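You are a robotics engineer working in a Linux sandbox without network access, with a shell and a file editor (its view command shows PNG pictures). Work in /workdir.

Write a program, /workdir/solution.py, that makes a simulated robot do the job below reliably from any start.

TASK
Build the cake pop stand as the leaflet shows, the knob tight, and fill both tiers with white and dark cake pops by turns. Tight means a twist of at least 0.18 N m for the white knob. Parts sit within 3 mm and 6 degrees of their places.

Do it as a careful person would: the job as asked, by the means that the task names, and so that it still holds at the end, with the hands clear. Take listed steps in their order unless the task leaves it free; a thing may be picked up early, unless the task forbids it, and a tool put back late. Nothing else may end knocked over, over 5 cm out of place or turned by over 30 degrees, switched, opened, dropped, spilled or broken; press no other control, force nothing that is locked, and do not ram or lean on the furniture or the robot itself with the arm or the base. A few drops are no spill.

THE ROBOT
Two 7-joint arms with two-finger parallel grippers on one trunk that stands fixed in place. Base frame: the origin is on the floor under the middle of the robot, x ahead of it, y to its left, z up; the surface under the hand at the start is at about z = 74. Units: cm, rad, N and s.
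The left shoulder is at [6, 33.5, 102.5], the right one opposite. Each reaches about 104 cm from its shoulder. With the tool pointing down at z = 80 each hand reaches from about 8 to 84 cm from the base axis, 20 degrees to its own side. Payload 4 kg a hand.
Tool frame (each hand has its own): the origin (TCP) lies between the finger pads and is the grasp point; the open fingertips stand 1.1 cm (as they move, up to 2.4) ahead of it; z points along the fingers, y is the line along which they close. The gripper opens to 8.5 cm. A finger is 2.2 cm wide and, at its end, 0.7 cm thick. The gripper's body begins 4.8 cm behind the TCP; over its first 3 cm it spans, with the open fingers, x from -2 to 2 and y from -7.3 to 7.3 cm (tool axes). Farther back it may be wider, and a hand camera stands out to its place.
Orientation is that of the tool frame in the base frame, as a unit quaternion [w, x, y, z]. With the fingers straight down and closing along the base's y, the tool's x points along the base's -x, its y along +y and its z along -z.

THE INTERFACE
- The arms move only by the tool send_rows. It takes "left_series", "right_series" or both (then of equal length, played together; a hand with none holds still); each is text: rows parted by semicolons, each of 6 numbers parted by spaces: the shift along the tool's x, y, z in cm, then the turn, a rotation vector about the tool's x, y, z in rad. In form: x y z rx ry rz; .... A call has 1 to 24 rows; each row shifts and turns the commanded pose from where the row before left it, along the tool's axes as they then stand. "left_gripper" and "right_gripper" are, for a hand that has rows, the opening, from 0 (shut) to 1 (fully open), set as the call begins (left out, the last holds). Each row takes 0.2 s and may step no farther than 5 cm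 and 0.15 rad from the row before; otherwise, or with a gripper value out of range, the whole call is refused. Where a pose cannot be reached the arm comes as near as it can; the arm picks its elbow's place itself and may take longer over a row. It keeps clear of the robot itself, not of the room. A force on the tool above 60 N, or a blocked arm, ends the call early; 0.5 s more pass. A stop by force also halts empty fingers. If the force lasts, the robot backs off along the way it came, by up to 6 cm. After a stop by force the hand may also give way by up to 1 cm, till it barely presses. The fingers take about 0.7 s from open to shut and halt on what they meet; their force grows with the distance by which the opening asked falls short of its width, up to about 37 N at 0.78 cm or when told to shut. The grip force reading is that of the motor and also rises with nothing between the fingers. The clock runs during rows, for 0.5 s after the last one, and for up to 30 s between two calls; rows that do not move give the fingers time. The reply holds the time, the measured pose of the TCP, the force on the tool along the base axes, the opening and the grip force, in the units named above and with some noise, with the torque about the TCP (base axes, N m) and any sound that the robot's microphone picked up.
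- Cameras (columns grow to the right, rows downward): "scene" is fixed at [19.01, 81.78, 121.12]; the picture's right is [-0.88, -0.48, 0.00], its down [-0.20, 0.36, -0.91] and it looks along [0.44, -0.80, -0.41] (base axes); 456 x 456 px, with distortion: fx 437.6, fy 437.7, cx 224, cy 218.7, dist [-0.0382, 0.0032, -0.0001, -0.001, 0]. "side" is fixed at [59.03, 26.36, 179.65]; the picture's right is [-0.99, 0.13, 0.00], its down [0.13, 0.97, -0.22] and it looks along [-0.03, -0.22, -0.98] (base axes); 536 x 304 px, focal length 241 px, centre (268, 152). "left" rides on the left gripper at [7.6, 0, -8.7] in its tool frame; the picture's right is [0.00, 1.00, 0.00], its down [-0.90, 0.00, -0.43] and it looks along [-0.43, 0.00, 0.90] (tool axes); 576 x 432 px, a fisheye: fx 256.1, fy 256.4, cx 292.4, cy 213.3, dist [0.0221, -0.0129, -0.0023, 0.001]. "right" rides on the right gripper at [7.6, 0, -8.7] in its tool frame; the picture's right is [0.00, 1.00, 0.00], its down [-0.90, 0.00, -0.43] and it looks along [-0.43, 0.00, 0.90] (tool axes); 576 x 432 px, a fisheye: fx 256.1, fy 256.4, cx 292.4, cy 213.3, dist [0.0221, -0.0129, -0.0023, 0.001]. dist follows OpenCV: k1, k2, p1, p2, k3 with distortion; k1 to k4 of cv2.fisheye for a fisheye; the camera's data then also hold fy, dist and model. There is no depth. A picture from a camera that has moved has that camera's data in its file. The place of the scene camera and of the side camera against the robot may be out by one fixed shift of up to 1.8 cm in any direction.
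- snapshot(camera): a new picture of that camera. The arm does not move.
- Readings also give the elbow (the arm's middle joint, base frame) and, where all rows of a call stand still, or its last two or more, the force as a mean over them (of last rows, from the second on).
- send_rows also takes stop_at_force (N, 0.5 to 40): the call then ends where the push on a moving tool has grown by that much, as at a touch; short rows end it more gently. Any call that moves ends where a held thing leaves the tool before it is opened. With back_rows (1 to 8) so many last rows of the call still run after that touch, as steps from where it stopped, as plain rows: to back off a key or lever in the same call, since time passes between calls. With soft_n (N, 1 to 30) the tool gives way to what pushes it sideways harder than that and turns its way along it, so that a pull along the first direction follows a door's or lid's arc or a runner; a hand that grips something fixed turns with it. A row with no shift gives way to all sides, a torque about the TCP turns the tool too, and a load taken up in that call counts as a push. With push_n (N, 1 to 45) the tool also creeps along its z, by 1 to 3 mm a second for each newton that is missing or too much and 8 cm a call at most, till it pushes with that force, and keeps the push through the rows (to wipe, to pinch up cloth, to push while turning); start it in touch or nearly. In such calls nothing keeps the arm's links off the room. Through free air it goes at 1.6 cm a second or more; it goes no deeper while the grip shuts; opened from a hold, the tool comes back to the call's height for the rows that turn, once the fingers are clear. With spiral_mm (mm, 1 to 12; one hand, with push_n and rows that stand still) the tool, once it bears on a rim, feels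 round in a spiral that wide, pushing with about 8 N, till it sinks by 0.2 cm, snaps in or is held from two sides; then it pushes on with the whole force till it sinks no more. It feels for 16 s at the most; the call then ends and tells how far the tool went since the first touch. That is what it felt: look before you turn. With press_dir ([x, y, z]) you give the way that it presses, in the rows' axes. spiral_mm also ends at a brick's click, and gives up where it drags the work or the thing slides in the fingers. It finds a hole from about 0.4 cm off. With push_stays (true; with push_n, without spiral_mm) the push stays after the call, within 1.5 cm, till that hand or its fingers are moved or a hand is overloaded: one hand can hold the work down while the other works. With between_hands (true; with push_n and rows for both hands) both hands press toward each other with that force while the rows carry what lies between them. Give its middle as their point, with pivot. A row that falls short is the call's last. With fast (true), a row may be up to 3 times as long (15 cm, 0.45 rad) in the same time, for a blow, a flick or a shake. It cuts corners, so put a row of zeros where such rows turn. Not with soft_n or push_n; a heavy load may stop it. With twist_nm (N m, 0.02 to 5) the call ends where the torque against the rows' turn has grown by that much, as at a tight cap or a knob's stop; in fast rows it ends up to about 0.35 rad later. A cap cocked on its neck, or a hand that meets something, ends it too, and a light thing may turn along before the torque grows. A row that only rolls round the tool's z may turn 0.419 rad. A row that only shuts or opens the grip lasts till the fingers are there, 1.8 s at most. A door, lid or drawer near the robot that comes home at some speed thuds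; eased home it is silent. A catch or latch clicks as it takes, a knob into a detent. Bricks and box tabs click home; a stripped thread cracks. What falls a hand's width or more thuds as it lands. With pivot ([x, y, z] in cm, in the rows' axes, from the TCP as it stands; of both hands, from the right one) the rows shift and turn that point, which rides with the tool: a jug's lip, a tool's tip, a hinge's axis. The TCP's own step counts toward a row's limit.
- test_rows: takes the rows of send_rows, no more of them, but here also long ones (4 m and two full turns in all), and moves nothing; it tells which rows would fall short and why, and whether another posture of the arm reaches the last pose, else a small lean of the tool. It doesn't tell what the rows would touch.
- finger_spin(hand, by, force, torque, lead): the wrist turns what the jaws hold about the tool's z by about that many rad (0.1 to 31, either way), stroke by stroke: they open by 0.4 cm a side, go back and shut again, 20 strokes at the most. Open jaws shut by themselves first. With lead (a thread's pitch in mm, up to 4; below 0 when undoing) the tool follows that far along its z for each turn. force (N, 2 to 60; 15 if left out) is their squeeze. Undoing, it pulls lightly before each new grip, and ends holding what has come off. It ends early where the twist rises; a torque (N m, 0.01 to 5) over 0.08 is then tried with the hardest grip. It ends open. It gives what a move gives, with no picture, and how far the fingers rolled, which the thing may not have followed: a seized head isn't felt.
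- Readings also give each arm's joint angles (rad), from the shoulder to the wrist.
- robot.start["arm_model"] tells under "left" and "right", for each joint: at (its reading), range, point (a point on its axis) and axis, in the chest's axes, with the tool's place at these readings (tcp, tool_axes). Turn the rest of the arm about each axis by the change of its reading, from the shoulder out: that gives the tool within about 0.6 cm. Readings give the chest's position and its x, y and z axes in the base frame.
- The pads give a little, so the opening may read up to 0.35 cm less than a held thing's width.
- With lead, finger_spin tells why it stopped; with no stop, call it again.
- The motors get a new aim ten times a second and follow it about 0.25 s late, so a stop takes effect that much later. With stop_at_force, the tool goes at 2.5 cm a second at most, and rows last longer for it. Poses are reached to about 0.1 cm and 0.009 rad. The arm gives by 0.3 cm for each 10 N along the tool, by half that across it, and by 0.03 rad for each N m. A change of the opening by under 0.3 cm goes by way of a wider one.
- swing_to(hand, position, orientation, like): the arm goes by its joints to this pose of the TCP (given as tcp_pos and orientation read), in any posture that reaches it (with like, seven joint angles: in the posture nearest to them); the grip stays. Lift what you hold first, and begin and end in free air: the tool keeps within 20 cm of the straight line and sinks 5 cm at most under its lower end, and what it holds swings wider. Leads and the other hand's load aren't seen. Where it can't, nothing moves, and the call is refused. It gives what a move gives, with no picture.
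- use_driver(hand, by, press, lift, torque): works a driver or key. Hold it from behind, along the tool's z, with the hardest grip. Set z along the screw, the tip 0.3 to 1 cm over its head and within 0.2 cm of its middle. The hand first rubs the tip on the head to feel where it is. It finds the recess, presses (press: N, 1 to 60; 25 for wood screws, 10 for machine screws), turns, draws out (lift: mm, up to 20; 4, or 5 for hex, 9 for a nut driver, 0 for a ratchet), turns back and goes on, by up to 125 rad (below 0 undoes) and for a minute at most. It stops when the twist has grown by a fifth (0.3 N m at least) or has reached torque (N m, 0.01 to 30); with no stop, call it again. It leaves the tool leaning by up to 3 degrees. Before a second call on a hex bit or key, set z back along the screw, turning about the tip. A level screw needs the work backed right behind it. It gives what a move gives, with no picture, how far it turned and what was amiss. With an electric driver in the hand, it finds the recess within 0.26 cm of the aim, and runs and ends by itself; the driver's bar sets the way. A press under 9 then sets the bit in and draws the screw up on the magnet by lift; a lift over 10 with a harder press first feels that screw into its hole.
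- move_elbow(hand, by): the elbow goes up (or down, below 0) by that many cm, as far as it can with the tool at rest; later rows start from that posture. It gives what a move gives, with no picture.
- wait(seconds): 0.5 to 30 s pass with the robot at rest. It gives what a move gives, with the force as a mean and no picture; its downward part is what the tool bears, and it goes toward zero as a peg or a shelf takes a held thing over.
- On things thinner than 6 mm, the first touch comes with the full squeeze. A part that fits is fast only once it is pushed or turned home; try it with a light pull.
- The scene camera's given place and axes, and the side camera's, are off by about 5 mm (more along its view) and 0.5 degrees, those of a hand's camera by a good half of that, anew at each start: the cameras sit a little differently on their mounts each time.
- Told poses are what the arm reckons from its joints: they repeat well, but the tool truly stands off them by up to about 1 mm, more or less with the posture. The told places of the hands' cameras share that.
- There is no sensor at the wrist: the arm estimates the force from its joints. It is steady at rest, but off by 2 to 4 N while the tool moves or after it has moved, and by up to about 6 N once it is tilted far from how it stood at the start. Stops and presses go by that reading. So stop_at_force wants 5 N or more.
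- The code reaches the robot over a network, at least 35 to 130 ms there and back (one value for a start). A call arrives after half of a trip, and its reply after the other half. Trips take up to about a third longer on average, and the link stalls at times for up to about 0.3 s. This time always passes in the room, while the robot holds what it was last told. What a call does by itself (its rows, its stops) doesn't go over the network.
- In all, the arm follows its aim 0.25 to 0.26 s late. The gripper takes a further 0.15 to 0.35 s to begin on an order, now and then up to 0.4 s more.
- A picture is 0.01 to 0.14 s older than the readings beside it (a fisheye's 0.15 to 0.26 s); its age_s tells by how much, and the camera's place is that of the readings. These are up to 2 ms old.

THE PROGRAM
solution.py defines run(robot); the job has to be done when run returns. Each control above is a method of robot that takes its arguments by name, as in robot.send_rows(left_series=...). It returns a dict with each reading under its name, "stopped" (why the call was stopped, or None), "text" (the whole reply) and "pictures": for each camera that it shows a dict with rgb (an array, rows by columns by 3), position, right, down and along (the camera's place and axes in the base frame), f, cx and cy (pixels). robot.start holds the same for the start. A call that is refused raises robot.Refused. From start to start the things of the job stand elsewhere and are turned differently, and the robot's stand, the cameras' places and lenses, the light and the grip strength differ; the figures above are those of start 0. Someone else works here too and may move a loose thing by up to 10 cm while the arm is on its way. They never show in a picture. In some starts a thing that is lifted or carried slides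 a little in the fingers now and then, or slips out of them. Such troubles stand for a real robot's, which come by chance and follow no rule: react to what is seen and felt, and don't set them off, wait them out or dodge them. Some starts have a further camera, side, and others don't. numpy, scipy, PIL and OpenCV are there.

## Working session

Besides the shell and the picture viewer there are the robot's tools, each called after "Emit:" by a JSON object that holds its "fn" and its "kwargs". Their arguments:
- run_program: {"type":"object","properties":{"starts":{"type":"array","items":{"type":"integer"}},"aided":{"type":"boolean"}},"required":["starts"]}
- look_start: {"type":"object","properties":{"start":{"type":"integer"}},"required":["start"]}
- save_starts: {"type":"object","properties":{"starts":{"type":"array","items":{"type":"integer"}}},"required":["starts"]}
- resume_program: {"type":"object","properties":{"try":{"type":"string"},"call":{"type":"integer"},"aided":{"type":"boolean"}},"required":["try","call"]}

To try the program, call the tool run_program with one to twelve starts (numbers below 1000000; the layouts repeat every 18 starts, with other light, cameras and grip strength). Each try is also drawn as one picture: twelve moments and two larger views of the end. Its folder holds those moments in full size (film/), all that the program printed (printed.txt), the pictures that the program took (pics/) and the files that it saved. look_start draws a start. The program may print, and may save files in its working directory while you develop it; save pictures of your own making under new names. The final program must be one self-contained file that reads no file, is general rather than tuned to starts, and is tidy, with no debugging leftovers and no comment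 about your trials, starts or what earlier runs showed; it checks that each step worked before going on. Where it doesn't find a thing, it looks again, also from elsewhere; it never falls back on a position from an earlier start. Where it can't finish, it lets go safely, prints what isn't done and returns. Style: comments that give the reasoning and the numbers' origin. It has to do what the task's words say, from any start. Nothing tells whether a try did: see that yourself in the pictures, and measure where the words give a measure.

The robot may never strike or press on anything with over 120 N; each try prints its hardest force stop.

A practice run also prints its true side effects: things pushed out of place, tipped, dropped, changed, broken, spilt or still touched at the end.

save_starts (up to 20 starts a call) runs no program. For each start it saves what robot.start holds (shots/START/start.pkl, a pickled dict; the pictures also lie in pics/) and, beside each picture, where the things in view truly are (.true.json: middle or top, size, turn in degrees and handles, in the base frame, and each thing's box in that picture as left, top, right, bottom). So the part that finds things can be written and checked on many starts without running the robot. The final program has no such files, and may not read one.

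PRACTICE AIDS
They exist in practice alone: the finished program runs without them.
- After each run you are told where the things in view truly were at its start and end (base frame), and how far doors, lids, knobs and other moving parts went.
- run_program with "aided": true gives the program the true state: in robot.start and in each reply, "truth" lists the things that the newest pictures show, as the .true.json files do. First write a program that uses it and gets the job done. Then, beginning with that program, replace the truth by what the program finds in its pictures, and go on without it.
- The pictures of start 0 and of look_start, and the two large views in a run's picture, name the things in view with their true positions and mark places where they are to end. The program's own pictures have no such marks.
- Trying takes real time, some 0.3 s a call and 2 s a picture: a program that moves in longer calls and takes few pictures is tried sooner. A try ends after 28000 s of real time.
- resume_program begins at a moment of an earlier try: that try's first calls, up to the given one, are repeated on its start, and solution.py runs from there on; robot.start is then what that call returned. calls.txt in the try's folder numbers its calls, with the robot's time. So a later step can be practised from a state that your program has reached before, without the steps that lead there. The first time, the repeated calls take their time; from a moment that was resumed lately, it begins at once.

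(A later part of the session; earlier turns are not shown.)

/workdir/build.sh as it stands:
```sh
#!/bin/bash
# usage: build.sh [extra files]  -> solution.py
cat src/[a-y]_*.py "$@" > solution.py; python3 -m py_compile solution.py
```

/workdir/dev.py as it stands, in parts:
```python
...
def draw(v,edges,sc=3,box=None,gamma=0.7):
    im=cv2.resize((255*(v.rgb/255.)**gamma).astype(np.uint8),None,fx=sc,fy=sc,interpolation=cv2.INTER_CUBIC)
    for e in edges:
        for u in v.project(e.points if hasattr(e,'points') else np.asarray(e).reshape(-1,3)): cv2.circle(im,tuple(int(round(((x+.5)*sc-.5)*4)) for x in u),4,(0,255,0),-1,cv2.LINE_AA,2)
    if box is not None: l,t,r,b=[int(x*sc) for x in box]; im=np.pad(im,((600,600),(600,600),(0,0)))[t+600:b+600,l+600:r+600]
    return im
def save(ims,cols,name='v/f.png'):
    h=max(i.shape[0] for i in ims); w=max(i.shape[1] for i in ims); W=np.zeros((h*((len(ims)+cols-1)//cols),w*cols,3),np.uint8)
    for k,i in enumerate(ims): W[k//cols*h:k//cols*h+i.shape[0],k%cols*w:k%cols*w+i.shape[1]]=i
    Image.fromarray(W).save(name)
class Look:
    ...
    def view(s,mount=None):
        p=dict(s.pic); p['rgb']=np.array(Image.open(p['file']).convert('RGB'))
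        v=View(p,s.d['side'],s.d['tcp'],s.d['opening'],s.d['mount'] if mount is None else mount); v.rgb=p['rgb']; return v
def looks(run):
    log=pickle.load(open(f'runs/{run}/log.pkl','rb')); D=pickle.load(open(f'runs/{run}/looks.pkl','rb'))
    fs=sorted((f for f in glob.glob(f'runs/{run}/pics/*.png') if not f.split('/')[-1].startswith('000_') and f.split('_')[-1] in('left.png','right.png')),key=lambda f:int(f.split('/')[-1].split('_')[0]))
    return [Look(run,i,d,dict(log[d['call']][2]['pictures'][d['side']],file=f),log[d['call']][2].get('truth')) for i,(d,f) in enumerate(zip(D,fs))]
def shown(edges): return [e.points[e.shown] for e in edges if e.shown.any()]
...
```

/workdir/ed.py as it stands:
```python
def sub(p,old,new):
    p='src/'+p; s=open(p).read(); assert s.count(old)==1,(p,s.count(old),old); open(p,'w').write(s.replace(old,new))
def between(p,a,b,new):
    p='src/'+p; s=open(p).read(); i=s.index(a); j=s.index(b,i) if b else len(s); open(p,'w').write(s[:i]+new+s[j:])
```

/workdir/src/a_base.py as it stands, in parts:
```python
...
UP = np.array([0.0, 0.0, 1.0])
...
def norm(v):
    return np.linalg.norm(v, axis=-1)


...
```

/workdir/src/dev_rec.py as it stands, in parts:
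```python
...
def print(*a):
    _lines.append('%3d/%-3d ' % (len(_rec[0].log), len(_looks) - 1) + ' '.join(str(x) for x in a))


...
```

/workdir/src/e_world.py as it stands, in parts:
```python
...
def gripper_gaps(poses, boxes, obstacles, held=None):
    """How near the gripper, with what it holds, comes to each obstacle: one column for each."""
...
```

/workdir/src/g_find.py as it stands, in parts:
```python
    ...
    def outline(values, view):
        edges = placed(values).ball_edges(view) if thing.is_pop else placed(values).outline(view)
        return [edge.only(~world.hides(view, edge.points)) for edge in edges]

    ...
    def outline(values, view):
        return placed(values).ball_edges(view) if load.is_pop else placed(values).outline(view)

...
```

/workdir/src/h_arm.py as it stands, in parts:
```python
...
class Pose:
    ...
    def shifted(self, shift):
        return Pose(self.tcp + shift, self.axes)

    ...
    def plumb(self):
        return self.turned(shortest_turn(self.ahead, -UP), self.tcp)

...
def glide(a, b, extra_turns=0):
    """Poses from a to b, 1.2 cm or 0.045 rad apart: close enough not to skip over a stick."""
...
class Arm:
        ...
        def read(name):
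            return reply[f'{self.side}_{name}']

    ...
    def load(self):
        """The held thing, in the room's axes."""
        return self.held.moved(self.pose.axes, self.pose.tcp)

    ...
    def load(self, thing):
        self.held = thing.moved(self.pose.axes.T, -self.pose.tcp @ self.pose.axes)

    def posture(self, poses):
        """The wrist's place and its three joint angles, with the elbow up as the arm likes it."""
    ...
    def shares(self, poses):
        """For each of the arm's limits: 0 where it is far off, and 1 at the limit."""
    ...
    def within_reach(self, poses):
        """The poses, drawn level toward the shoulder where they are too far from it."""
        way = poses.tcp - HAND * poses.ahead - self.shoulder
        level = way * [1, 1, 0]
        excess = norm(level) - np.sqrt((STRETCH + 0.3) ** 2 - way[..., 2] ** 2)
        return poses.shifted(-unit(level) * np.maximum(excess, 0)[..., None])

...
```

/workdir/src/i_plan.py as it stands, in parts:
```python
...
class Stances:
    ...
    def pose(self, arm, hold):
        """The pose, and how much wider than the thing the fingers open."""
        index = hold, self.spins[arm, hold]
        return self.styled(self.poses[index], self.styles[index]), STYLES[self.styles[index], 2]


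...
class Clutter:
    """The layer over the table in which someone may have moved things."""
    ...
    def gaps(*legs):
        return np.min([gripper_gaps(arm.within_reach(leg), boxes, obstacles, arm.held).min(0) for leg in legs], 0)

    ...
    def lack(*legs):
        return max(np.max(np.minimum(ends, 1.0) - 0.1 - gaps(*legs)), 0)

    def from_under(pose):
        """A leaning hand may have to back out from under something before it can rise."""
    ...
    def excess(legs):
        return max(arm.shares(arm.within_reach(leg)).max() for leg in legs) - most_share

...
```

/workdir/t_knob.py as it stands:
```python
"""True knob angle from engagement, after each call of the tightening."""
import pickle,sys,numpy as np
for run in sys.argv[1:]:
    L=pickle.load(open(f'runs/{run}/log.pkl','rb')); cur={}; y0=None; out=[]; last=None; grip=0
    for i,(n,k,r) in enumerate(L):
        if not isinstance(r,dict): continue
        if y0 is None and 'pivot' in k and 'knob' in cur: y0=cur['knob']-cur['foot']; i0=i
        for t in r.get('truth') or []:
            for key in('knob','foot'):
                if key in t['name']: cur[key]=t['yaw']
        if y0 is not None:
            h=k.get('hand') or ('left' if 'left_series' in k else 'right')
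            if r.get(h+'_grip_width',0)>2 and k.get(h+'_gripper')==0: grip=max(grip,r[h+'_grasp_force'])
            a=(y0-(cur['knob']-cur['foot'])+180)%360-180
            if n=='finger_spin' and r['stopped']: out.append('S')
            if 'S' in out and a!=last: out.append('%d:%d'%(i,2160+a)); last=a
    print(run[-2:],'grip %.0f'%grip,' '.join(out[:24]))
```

```bash
cd /workdir; cat > /tmp/e4.py <<'E'
from ed import *
between('i_plan.py','    def excess(legs):','    legs = min(options','''    def excess(legs):
        return max(arm.shares(arm.within_reach(leg)).max() for leg in legs) - most_share

    def ways(height):
        """Straight across; or plumb, which keeps the wrist from flipping through straight and from its limit."""
        def lifted(pose, most=np.inf):
            return pose.shifted(np.clip(height - pose.tcp[2], 0, most) * UP)

        yield lifted(start), lifted(end)
        yield lifted(start, 12), lifted(start).plumb(), lifted(end).plumb(), lifted(end, 12)

    def crossing(a, b):
        # The wrist has to turn the way that keeps its last joint in range.
        return min((glide(a, b, turns) for turns in (0, 1, -1)), key=lambda leg: abs(np.unwrap(arm.posture(leg)[3])).max())

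    start, end = from_under(arm.pose), from_under(goal)
    most_share = max(1.1, arm.shares(arm.pose).max(), arm.shares(goal).max())
    options = []
    for height in np.arange(min(start.tcp[2], end.tcp[2], 112), 114, 2.5):
        for stops in ways(height):
            up, over, down = glide(start, stops[0]), list(map(crossing, stops, stops[1:])), glide(stops[-1], end)
            # The quick way across wants 2.5 cm to spare.
            spare, hard = gaps(*over).min(), np.clip(excess([up, *over, down]), 0, 1)
            if not arm.held and norm((end.tcp - start.tcp)[:2]) > 8:
                spare = min(spare, max(min(gripper_gaps(leg, boxes, [Clutter()]).min() for leg in over), 2.0))
            options.append((max(lack(up, down), 0.2 * (2.5 - spare)) + 0.4 * hard,
                            [glide(arm.pose, start), up, *over, down, glide(end, goal)]))
            if not hard:
                break
        if options[-1][0] <= 0:
            break
''')
E
PYTHONPATH=. python /tmp/e4.py; export OMP_NUM_THREADS=1; (python t_mock.py 0 2 4 6 8 10 12 14 16 > /tmp/m0.txt 2>&1 &) ; python t_mock.py 1 3 5 7 9 11 13 15 17 2>&1 | cut -c1-400 | sed 's/.The knob bears a twist of 0.35 N m.., //'; sleep 15; cut -c1-400 /tmp/m0.txt| sed 's/.The knob bears a twist of 0.35 N m.., //'; ./build.sh src/dev_rec.py; python -c "import solution"
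```

```text
1 moves 16 t 883 cpu 37 ['The stand is built and filled.'] []
3 moves 15 t 801 cpu 44 ['The stand is built and filled.'] []
5 moves 15 t 838 cpu 42 ['The stand is built and filled.'] []
7 moves 16 t 857 cpu 31 ['The stand is built and filled.'] []
9 moves 16 t 884 cpu 49 ['The stand is built and filled.'] []
11 moves 15 t 863 cpu 30 ['The stand is built and filled.'] []
13 moves 16 t 871 cpu 38 ['The stand is built and filled.'] []
15 moves 15 t 843 cpu 32 ['The stand is built and filled.'] []
17 moves 15 t 814 cpu 29 ['The stand is built and filled.'] []
0 moves 14 t 808 cpu 24 ['The stand is built and filled.'] []
2 moves 16 t 896 cpu 34 ['The stand is built and filled.'] []
4 moves 15 t 829 cpu 30 ['The stand is built and filled.'] []
6 moves 15 t 828 cpu 37 ['The stand is built and filled.'] []
8 moves 15 t 834 cpu 35 ['The stand is built and filled.'] []
10 moves 15 t 821 cpu 29 ['The stand is built and filled.'] []
12 moves 15 t 813 cpu 25 ['The stand is built and filled.'] []
14 moves 15 t 821 cpu 27 ['The stand is built and filled.'] []
16 moves 18 t 958 cpu 63 ['The stand is built and filled.'] []
```

```bash
cd /workdir; cp -r src bak/src_018
```

```text
(no output)
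```

Emit:
{"fn": "run_program", "kwargs": {"starts": [63,64,68,72], "aided": true}}

```text
start 63: the program ran to its end; ended at 1183 s after 560 calls; force stops 0; side effects: none; picture: runs/018_start63/film.png
truly, at the start (base frame, cm): round stand foot middle [62.4, 16.1, 80.7], turned -98.0 degrees; white column middle [45.6, 28.4, 76.0], turned 103.0 degrees; upper tier middle [67.4, 44.2, 76.6], turned -90.0 degrees; brass collar middle [75.4, 39.9, 75.0], turned -168.0 degrees; white cake pop middle [66.3, 8.0, 77.3], turned -162.0 degrees; dark cake pop middle [54.7, -17.9, 75.0], turned 35.0 degrees; white cake pop middle [53.1, -7.6, 75.0], turned 117.0 degrees; dark cake pop middle [67.4, 0.9, 80.0], turned -90.0 degrees; white cake pop middle [67.4, -6.0, 80.0], turned -90.0 degrees; dark cake pop middle [67.4, -20.1, 80.0], turned -90.0 degrees; white cake pop middle [67.4, -13.1, 80.0], turned -90.0 degrees; dark cake pop middle [74.3, -9.4, 80.0], turned -90.0 degrees; white cake pop middle [81.3, -16.4, 75.0], turned 12.0 degrees; dark cake pop middle [74.4, -2.5, 80.0], turned -90.0 degrees; white knob middle [73.4, 33.0, 75.9], turned -90.0 degrees; drying block middle [67.4, -9.5, 75.8], turned -90.0 degrees
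truly, at the end (base frame, cm): round stand foot middle [62.6, 16.4, 80.7], turned -97.0 degrees; white column middle [62.6, 16.4, 78.8], turned 155.0 degrees; upper tier middle [62.5, 16.3, 83.0], turned -96.0 degrees; brass collar middle [62.6, 16.3, 85.8], turned 81.0 degrees; white cake pop middle [69.6, 19.1, 80.3], turned -169.0 degrees; dark cake pop middle [59.5, 14.3, 86.7], turned -4.0 degrees; white cake pop middle [56.6, 21.2, 80.3], turned 43.0 degrees; dark cake pop middle [65.2, 18.8, 86.7], turned 0.0 degrees; white cake pop middle [65.0, 13.2, 86.7], turned -120.0 degrees; dark cake pop middle [55.7, 13.5, 80.3], turned -15.0 degrees; white cake pop middle [60.1, 19.0, 86.7], turned -134.0 degrees; dark cake pop middle [68.9, 11.9, 80.3], turned -75.0 degrees; white cake pop middle [61.5, 9.0, 80.3], turned 174.0 degrees; dark cake pop middle [63.4, 23.8, 80.3], turned -106.0 degrees; white knob middle [62.6, 16.4, 87.9], turned -179.0 degrees; churn bridge middle [58.1, -76.5, 79.3], turned -90.0 degrees
279/40  The knob bears a twist of 0.21 N m.
561/106 The stand is built and filled.

start 64: the program ran to its end; ended at 1240 s after 604 calls; force stops 0; side effects: none; picture: runs/018_start64/film.png
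truly, at the start (base frame, cm): round stand foot middle [60.5, 19.7, 80.7], turned -90.0 degrees; white column middle [53.0, 46.6, 76.4], turned 49.0 degrees; upper tier middle [61.7, 48.9, 76.6], turned -177.0 degrees; brass collar middle [75.2, 49.0, 74.6], turned -103.0 degrees; white cake pop middle [47.2, -1.6, 75.0], turned -142.0 degrees; dark cake pop middle [41.6, -11.6, 75.0], turned 6.0 degrees; white cake pop middle [55.3, -4.5, 80.0], turned -90.0 degrees; dark cake pop middle [62.4, 6.0, 80.0], turned -90.0 degrees; white cake pop middle [62.4, -0.9, 80.0], turned -90.0 degrees; dark cake pop middle [62.3, -15.0, 80.0], turned -90.0 degrees; white cake pop middle [62.4, -8.1, 80.0], turned -90.0 degrees; dark cake pop middle [69.3, -4.4, 80.0], turned -90.0 degrees; white cake pop middle [69.4, -11.5, 80.0], turned -90.0 degrees; dark cake pop middle [72.4, 6.0, 75.0], turned 28.0 degrees; white knob middle [64.9, 38.6, 75.9], turned -90.0 degrees; stand parts tray middle [58.8, 45.5, 74.5], turned -90.0 degrees
truly, at the end (base frame, cm): round stand foot middle [60.6, 19.9, 80.7], turned -91.0 degrees; white column middle [60.7, 19.9, 78.8], turned 169.0 degrees; upper tier middle [60.7, 19.9, 83.0], turned 179.0 degrees; brass collar middle [60.6, 19.9, 85.8], turned -165.0 degrees; white cake pop middle [60.4, 12.1, 80.3], turned -173.0 degrees; dark cake pop middle [60.9, 27.3, 80.3], turned 8.0 degrees; white cake pop middle [63.5, 17.0, 86.7], turned -135.0 degrees; dark cake pop middle [63.4, 22.6, 86.7], turned 45.0 degrees; white cake pop middle [58.1, 22.6, 86.7], turned 90.0 degrees; dark cake pop middle [58.1, 17.5, 86.7], turned 60.0 degrees; white cake pop middle [67.7, 23.7, 80.3], turned -89.0 degrees; dark cake pop middle [67.2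, 16.2, 80.3], turned -16.0 degrees; white cake pop middle [54.3, 23.7, 80.3], turned -135.0 degrees; dark cake pop middle [53.8, 16.4, 80.3], turned 2.0 degrees; white knob middle [60.6, 19.9, 87.9], turned -156.0 degrees; stand parts tray middle [58.8, 45.5, 74.5], turned -90.0 degrees
262/36  The knob bears a twist of 0.24 N m.
605/108 The stand is built and filled.

start 68: the program ran to its end; ended at 1233 s after 589 calls; force stops 0; side effects: none; picture: runs/018_start68/film.png
truly, at the start (base frame, cm): round stand foot middle [54.5, 5.8, 80.7], turned -90.0 degrees; white column middle [54.4, 25.3, 76.4], turned 81.0 degrees; upper tier middle [65.7, 36.2, 76.6], turned -14.0 degrees; brass collar middle [62.4, 25.1, 75.0], turned -84.0 degrees; white cake pop middle [47.2, -11.2, 75.0], turned -157.0 degrees; dark cake pop middle [43.3, -31.9, 75.0], turned -118.0 degrees; white cake pop middle [46.3, -19.5, 75.0], turned 7.0 degrees; dark cake pop middle [62.4, -9.0, 80.0], turned -90.0 degrees; white cake pop middle [62.4, -15.9, 80.0], turned -90.0 degrees; dark cake pop middle [62.4, -30.1, 80.0], turned -90.0 degrees; white cake pop middle [62.4, -23.1, 80.0], turned -90.0 degrees; dark cake pop middle [69.3, -19.4, 80.0], turned -90.0 degrees; white cake pop middle [69.4, -26.5, 80.0], turned -90.0 degrees; dark cake pop middle [73.1, -14.8, 75.0], turned 171.0 degrees; white knob middle [68.3, 25.7, 75.9], turned -84.0 degrees; drying block middle [62.4, -19.5, 75.8], turned -90.0 degrees
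truly, at the end (base frame, cm): round stand foot middle [54.9, 6.0, 80.7], turned -91.0 degrees; white column middle [54.9, 5.9, 78.8], turned 114.0 degrees; upper tier middle [54.9, 6.0, 83.0], turned -4.0 degrees; brass collar middle [55.0, 5.9, 85.8], turned -50.0 degrees; white cake pop middle [55.0, -1.8, 80.3], turned -174.0 degrees; dark cake pop middle [54.9, 13.5, 80.3], turned -25.0 degrees; white cake pop middle [48.3, 9.9, 80.3], turned 54.0 degrees; dark cake pop middle [52.3, 3.5, 86.7], turned -16.0 degrees; white cake pop middle [57.3, 3.4, 86.7], turned 120.0 degrees; dark cake pop middle [58.0, 8.7, 86.7], turned 15.0 degrees; white cake pop middle [52.3, 9.1, 86.7], turned 45.0 degrees; dark cake pop middle [61.8, 2.0, 80.3], turned -61.0 degrees; white cake pop middle [61.8, 9.8, 80.3], turned -150.0 degrees; dark cake pop middle [48.3, 2.5, 80.3], turned 158.0 degrees; white knob middle [54.9, 6.0, 87.9], turned 180.0 degrees; stand parts tray middle [61.7, 32.1, 74.5], turned -84.0 degrees
 87/26  Trouble: the brass collar is not where it was.
294/50  The knob bears a twist of 0.19 N m.
590/120 The stand is built and filled.

start 72: the program ran to its end; ended at 1142 s after 543 calls; force stops 0; side effects: none; picture: runs/018_start72/film.png
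truly, at the start (base frame, cm): round stand foot middle [58.6, 5.0, 80.7], turned -91.0 degrees; white column middle [56.4, 23.0, 76.4], turned -90.0 degrees; upper tier middle [62.4, 34.2, 76.6], turned -90.0 degrees; brass collar middle [65.6, 45.7, 74.6], turned -89.0 degrees; white cake pop middle [44.7, -20.4, 75.0], turned 180.0 degrees; dark cake pop middle [50.9, -24.6, 75.0], turned -15.0 degrees; white cake pop middle [55.3, -19.6, 80.0], turned -90.0 degrees; dark cake pop middle [62.4, -9.0, 80.0], turned -90.0 degrees; white cake pop middle [62.4, -15.9, 80.0], turned -90.0 degrees; dark cake pop middle [62.3, -30.1, 80.0], turned -90.0 degrees; white cake pop middle [62.4, -23.1, 80.0], turned -90.0 degrees; dark cake pop middle [69.3, -19.4, 80.0], turned -90.0 degrees; white cake pop middle [83.1, -18.4, 75.0], turned -18.0 degrees; dark cake pop middle [69.3, -12.4, 80.0], turned -90.0 degrees; white knob middle [68.4, 23.0, 75.9], turned -90.0 degrees; drying block middle [62.4, -19.5, 75.8], turned -90.0 degrees
truly, at the end (base frame, cm): round stand foot middle [58.7, 5.0, 80.7], turned -91.0 degrees; white column middle [58.8, 5.0, 78.8], turned -53.0 degrees; upper tier middle [58.7, 5.1, 83.0], turned -91.0 degrees; white cake pop middle [58.4, -2.4, 80.3], turned 171.0 degrees; dark cake pop middle [52.1, 1.2, 80.3], turned 97.0 degrees; white cake pop middle [56.1, 8.1, 86.7], turned 30.0 degrees; dark cake pop middle [61.4, 7.9, 86.7], turned 16.0 degrees; white cake pop middle [65.7, 8.5, 80.3], turned -120.0 degrees; dark cake pop middle [56.2, 2.6, 86.7], turned 15.0 degrees; white cake pop middle [61.3, 2.3, 86.7], turned -60.0 degrees; dark cake pop middle [65.3, 1.0, 80.3], turned -75.0 degrees; white cake pop middle [52.3,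 9.3, 80.3], turned 52.0 degrees; dark cake pop middle [58.9, 12.4, 80.3], turned -180.0 degrees; white knob middle [58.7, 5.0, 87.9], turned 173.0 degrees; stand parts tray middle [62.4, 30.0, 74.5], turned -90.0 degrees
261/37  The knob bears a twist of 0.12 N m.
544/103 The stand is built and filled.
```

```bash
cd /workdir; R="018_start63 018_start64 018_start68 018_start72"; python t_knob.py $R; for r in $R; do echo == $r; grep "twists\|spin \|squeeze\|knob height\|askew\|turn tier\|press\|spiral\|knob.*->" runs/$r/dev.txt | cut -c1-150; done; python t_warn.py 018; cat t_yaw.py | head -20
```

```text
63 grip 27 S 161:2173 196:2176 199:2177 211:2178 220:2179 232:2180 241:2181 253:2182 261:2183 267:2182 273:2183 281:2184
64 grip 27 S 144:2174 179:2177 182:2178 188:2179 202:2180 206:2181 214:2182 231:2183 245:2184 259:2185
68 grip 20 S 176:2168 214:2169 225:2170 233:2171 242:2172 254:2173 264:2174 277:2175 289:2176
72 grip 26 S 143:2171 178:2174 180:2175 186:2176 194:2177 202:2178 213:2179 222:2180 235:2181 250:2182
== 018_start63
 95/27     turn tier 0.7
 99/28     askew 1.5
120/33  knob [73.3 33.  77.4] -> [62.5 16.1 89.4] left pitch 0 yaw 0 style 0 cost 3.4
138/35     press [ 0.1   0.15 -0.01] [-6.7 -6.9 25. ]
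160/40     spin None 2.238
161/40     spin None 1.752
162/40     spin the twist at the wrist rose to the torque asked for 0.017
170/40     knob height -0.05
172/40     squeeze 27.2 0.0
279/40     twists [0.2  0.16 0.17 0.16 0.21 0.22 0.28 0.22 0.22 0.19 0.17 0.18]
== 018_start64
 77/22     spiral 6.83 None [-1.7  2.7  5.9]
 79/23     turn tier 0.1
 83/24     askew 2.0
100/28     spiral 2.40 None [ 0.2 -1.   5.6]
104/29  knob [64.9 38.5 77.4] -> [60.4 19.9 89.4] left pitch 0 yaw 0 style 0 cost 3.8
121/31     press [ 0.14  0.25 -0.04] [-6.4 -5.1 24.9]
143/36     spin None 2.262
144/36     spin None 1.78
145/36     spin the twist at the wrist rose to the torque asked for -0.827
153/36     knob height -0.02
155/36     squeeze 26.6 0.0
262/36     twists [0.28 0.22 0.22 0.25 0.22 0.19 0.27 0.24 0.23 0.2  0.25 0.22]
== 018_start68
 54/17     spiral 8.03 None [ 0.9  0.1 -0.3]
 76/23     turn tier -2.7
 80/24     askew -2.5
136/43  knob [68.3 25.8 77.4] -> [54.8  5.9 89.4] left pitch 0 yaw 0 style 0 cost 2.1
153/45     press [ 0.02  0.01 -0.07] [-4.8 -6.5 25. ]
175/50     spin None 2.204
176/50     spin None 1.724
177/50     spin it turns too hard, or the strokes slip, at about 0.27 N m 0.997
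185/50     knob height 0.00
187/50     squeeze 19.9 0.0
294/50     twists [0.05 0.19 0.13 0.08 0.16 0.26 0.17 0.18 0.23 0.14 0.25 0.16]
== 018_start72
 77/23     spiral 6.73 stopped in row 4 (left hand): it sank and bears again, or is held from two sides; the commanded pose is now the measured one [0
 79/24     turn tier 0.3
 83/25     askew 1.4
103/30  knob [68.5 23.  77.4] -> [58.7  5.2 89.4] left pitch 0 yaw 0 style 0 cost 4.5
120/32     press [ 0.04  0.08 -0.06] [-8.6 -5.1 25.5]
142/37     spin None 2.276
143/37     spin None 1.775
144/37     spin the twist at the wrist rose to the torque asked for 0.239
152/37     knob height -0.01
154/37     squeeze 25.5 0.0
261/37     twists [0.15 0.19 0.16 0.15 0.2  0.22 0.04 0.22 0.11 0.14 0.2  0.03]
rt63 493 slide white cake p [0.3 1.2 0.2] g[ 0.9 -0.3  0.4]
rt64 419 slide dark cake po [-0.6 -0.9 -0.4] g[ 0.3 -0.4  0.9] | 485 slide white cake p [-0.1 -0.3 -0. ] g[ 0.8 -0.   0.6]
rt68 
rt72 323 slide white cake p [ 0.  -0.3 -0. ] g[0.3 0.  1. ] | 379 slide dark cake po [-0.6 -1.  -0.4] g[ 0.3 -0.3  0.9]
import pickle,sys
for run in sys.argv[1:]:
    L=pickle.load(open(f'runs/{run}/log.pkl','rb')); last=None; out=[]; cur={}
    for i,l in enumerate(L):
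        r=l[2]
        if not isinstance(r,dict): continue
        for t in r.get('truth') or []:
            for k in('upper tier','foot'):
                if k in t['name']: cur[k]=(int(t['yaw']),t['centre'][2] if k!='foot' else '%.1f,%.1f'%tuple(t['centre'][:2]))
        s=(cur.get('foot'),cur.get('upper tier'))
        if s!=last and None not in s: out.append('%d f%d@%s t%d@%.1f'%(i,*s[0],*s[1])); last=s
    print(run,' | '.join(out[:26]))
```

```bash
cd /workdir; cat > t_ins.py <<'E'
"""Outcome of each insertion: per touch the stick scores, the touch correction, then each sink's shortfall."""
import sys,re
for run in sys.argv[1:]:
    L=open(f'runs/{run}/dev.txt').read().split('\n'); out=[]; st=None; on=False
    for l in L:
        t=l[8:].strip(); k=l[4:7].strip()
        if ' -> ' in t: out.append('\n  '+re.sub(r'\[.*\] -> ','',t).replace('pitch ','p').replace(' yaw ','y').replace(' style ','s').replace(' cost ','c')[:48]+':'); on=False
        if t.startswith('stick '): st='/'.join(t.split()[1:3])
        if t.startswith('touch '): on=True; out.append('@%s(%s %s dz%s)'%(k,st,t.split()[1][0],t.strip(']').split()[-1]))
        if t.startswith('sink') and on: out.append(t.split()[1])
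        if t.startswith('Trouble'): out.append('T%s:%s'%(k,t[13:50]))
    s=' '.join(out).split('\n'); print('==',run,len(s)-1,'moves'); print('\n'.join(x for x in s if re.search(r'\) (1\.|2\.|-0\.[3-9]|0\.[3-9]|-1)|T\d| F ',x)))
E
python t_ins.py 018_start63 018_start64 018_start68 018_start72; grep -h "touch" runs/018_*/dev.txt | sed 's/.*touch//' | tr '\n' ' '
```

```text
== 018_start63 15 moves

== 018_start64 15 moves
  dark [58.  17.1 90.7] left p-10y20s0c0.7: @50(0.61/0.53 T dz-0.04) 1.94 1.93 1.93 @51(0.67/0.48 T dz0.07) 1.99 2.01 2.02 2.02 2.01 2.01 2.00 @52(0.64/0.77 T dz-0.05) -0.00 
== 018_start68 16 moves
  collar [54.6  5.9 86.4] left p0y0s1c2.6: T26:brass collar is not where it was. 
== 018_start72 14 moves

 True [-0.02 -0.02 -0.09]  True [-0.    0.   -0.02]  True [-0.02 -0.01 -0.05]  True [-0.03 -0.04  0.03]  True [0.01 0.03 0.04]  True [-0.02  0.03 -0.06]  True [-0.01 -0.03 -0.06]  True [-0.01 -0.02  0.02]  True [ 0.01 -0.07 -0.04]  True [ 0.03 -0.   -0.05]  True [-0.    0.   -0.02]  True [-0.02 -0.02 -0.07]  True [-0.02  0.   -0.04]  True [ 0.02 -0.    0.07]  True [-0.01  0.   -0.05]  True [-0.01  0.02  0.07]  True [0.01 0.01 0.01]  True [-0.02  0.03 -0.06]  True [0.01 0.06 0.03]  True [-0.01  0.02 -0.01]  True [-0.09 -0.02 -0.26]  True [-0.01 -0.01  0.01]  True [-0.   -0.   -0.02]  True [-0.01  0.01 -0.03]  True [-0.04  0.04  0.13]  True [-0.02 -0.02 -0.09]  True [0.02 0.02 0.04]  True [-0.06  0.03 -0.11]  True [0.   0.01 0.01]  True [ 0.01 -0.03  0.03]  True [-0.09  0.08  0.09]  True [ 0.05  0.1  -0.06]  True [-0.  0. -0.]  True [0.06 0.09 0.3 ]  True [ 0. -0. -0.]  True [-0. -0. -0.]  True [-0. -0. -0.]  True [-0.05  0.05 -0.11]  True [ 0.   -0.09 -0.12]  True [ 0.   -0.03  0.04]  True [-0.02  0.01  0.03]  True [ 0.  0. -0.] 
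```

```bash
cd /workdir; python - <<'E'
import pickle,time
for s in ('018_start63','018_start64','018_start68','018_start72','017_start63','017_start69','017_start70','017_start75'):
    L=pickle.load(open(f'/workdir/runs/{s}/log.pkl','rb')); w=[l[2]['wall'] for l in L[1:] if isinstance(l[2],dict)]
    print(s,time.strftime('%H:%M',time.gmtime(w[0])),time.strftime('%H:%M',time.gmtime(w[-1])),L[-1][2]['t'],len(L))
E
ls runs/018_start63; cat runs/018_start63/printed.txt | tail -5 | cut -c1-300
```

```text
018_start63 19:56 20:53 1182.9 561
018_start64 19:56 20:57 1239.6 605
018_start68 19:56 20:55 1233.1 590
018_start72 19:56 20:51 1141.6 544
017_start63 17:34 19:06 1930.2 883
017_start69 17:30 18:36 1246.3 558
017_start70 17:31 18:52 1541.9 678
017_start75 17:34 18:38 1290.3 574
calls.txt
dev.txt
film
film.png
log.pkl
looks.pkl
pics
printed.txt
solution.py
279/40  The knob bears a twist of 0.21 N m.
561/106 The stand is built and filled.
```

```bash
cd /workdir; grep -H "has left\|does not show in" runs/*/dev.txt | cut -c6-120; ls runs | wc -l; ls -d runs/*/ | sed 's/_start.*//' | uniq -c | tr '\n' ' '; sed -n '/ 8[0-9]\/2[456] /p' runs/018_start68/dev.txt | cut -c1-150; cat t_warn.py
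```

```text
015_start61/dev.txt:455/116 Trouble: the dark cake pop has left the left hand.
017_start70/dev.txt:121/37  Trouble: the brass collar has left the left hand.
50
      1 runs/002       1 runs/004       1 runs/005       1 runs/006       1 runs/007       1 runs/008       1 runs/009       2 runs/010       8 runs/011      11 runs/012       1 runs/013       1 runs/014       3 runs/015       1 runs/016      12 runs/017       4 runs/018  80/24     resight tier [ 0.04 -0.13 -0.04] 74 0.62
 80/24     askew -2.5
 80/24  collar [62.5 25.2 75.6] -> [54.6  5.9 86.4] left pitch 0 yaw 0 style 1 cost 2.6
 83/25     resight collar [-0.13 -0.08 -0.  ] 30 0.93
 86/26     resight collar [0.02 0.03 0.  ] 30 0.02
 87/26  Trouble: the brass collar is not where it was.
"""Warnings in replies, and true slides of held things."""
import pickle,glob,sys,numpy as np
from scipy.spatial.transform import Rotation as R
np.set_printoptions(precision=1,suppress=True)
for f in sorted(glob.glob(f'/workdir/runs/{sys.argv[1]}*/log.pkl')):
    L=pickle.load(open(f,'rb')); out=[]; last={}; lw=None
    for i,(n,k,r) in enumerate(L):
        if isinstance(r,str): out.append(f'{i} REFUSED {r[:80]}'); continue
        for x in r:
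            if 'leant' in x or 'out of reach' in x or 'sound' in x or 'heard' in x:
                w=(x[:28] if 'reach' in x else x)+' '+str(r[x])[str(r[x]).find(':')+1:][:45]
                if w[:50]!=lw: out.append(f'{i} {w}')
                lw=w[:50]
        if 't' not in r or 'stop_at_force' in k or 'push_n' in k or n=='finger_spin': 
            if 't' in r: last={}
            continue
        for h in('left','right'):
            if r[h+'_grasp_force']>12 and 0.2<r[h+'_grip_width']<3.6 and r.get('truth') and h+'_gripper' not in k:
                A=R.from_quat(np.roll(r[h+'_orientation'],-1)).as_matrix(); c=np.array(r[h+'_tcp_pos'])
                if h in last: t=min((t for t in r['truth'] if t['name']==last[h][0]),key=lambda t:np.linalg.norm((t['centre']-c)@A-last[h][1]),default=None)
                else: t=min(r['truth'],key=lambda t:np.linalg.norm(t['centre']-c-A[:,2]*2))
                if not t: continue
                p=(t['centre']-c)@A
                if h in last and 0.3<np.linalg.norm(p-last[h][1])<4: out.append(f"{i} slide {t['name'][:12]} {p-last[h][1]} g{-A[2]}")
                last[h]=(t['name'],p)
            elif h+'_gripper' in k or r[h+'_grasp_force']<5: last.pop(h,None)
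    print(f.split('/')[-2][-4:],' | '.join(out)[:900])
```

```bash
cd /workdir; cat > /tmp/t.py <<'E'
from dev import *
L=looks('018_start68'); ims=[]
for i in (25,26):
    l=L[i]; v=l.view(); t=l.about['thing']; P=[x for x in l.truth if 'collar' in x['name']]
    print(i,t.origin,P and P[0]['centre'],l.arm.pose.tcp)
    ims.append(draw(v,shown(t.outline(v)),1))
save(ims,2)
for run,c in (('015_start61',455),('017_start70',121)):
    log=pickle.load(open(f'runs/{run}/log.pkl','rb'))
    for i in range(c-4,c+1):
        n,k,r=log[i]; print(i,n,len(k.get('left_series','').split(';')),r.get('left_tcp_pos'),r.get('left_grip_width'),r.get('stopped'),[x for x in r if 'sound' in x or 'heard' in x])
E
PYTHONPATH=. python /tmp/t.py
```

```text
Traceback (most recent call last):
  File "/tmp/t.py", line 1, in <module>
    from dev import *
  File "/workdir/dev.py", line 3, in <module>
    for f in sorted(glob.glob('/workdir/src/[a-y]_*.py')): exec(compile(open(f).read(),f,'exec'))
                                                           ~~~~^^^^^^^^^^^^^^^^^^^^^^^^^^^^^^^^^^
  File "/workdir/src/a_base.py", line 4, in <module>
    import cv2
ModuleNotFoundError: No module named 'cv2'
```

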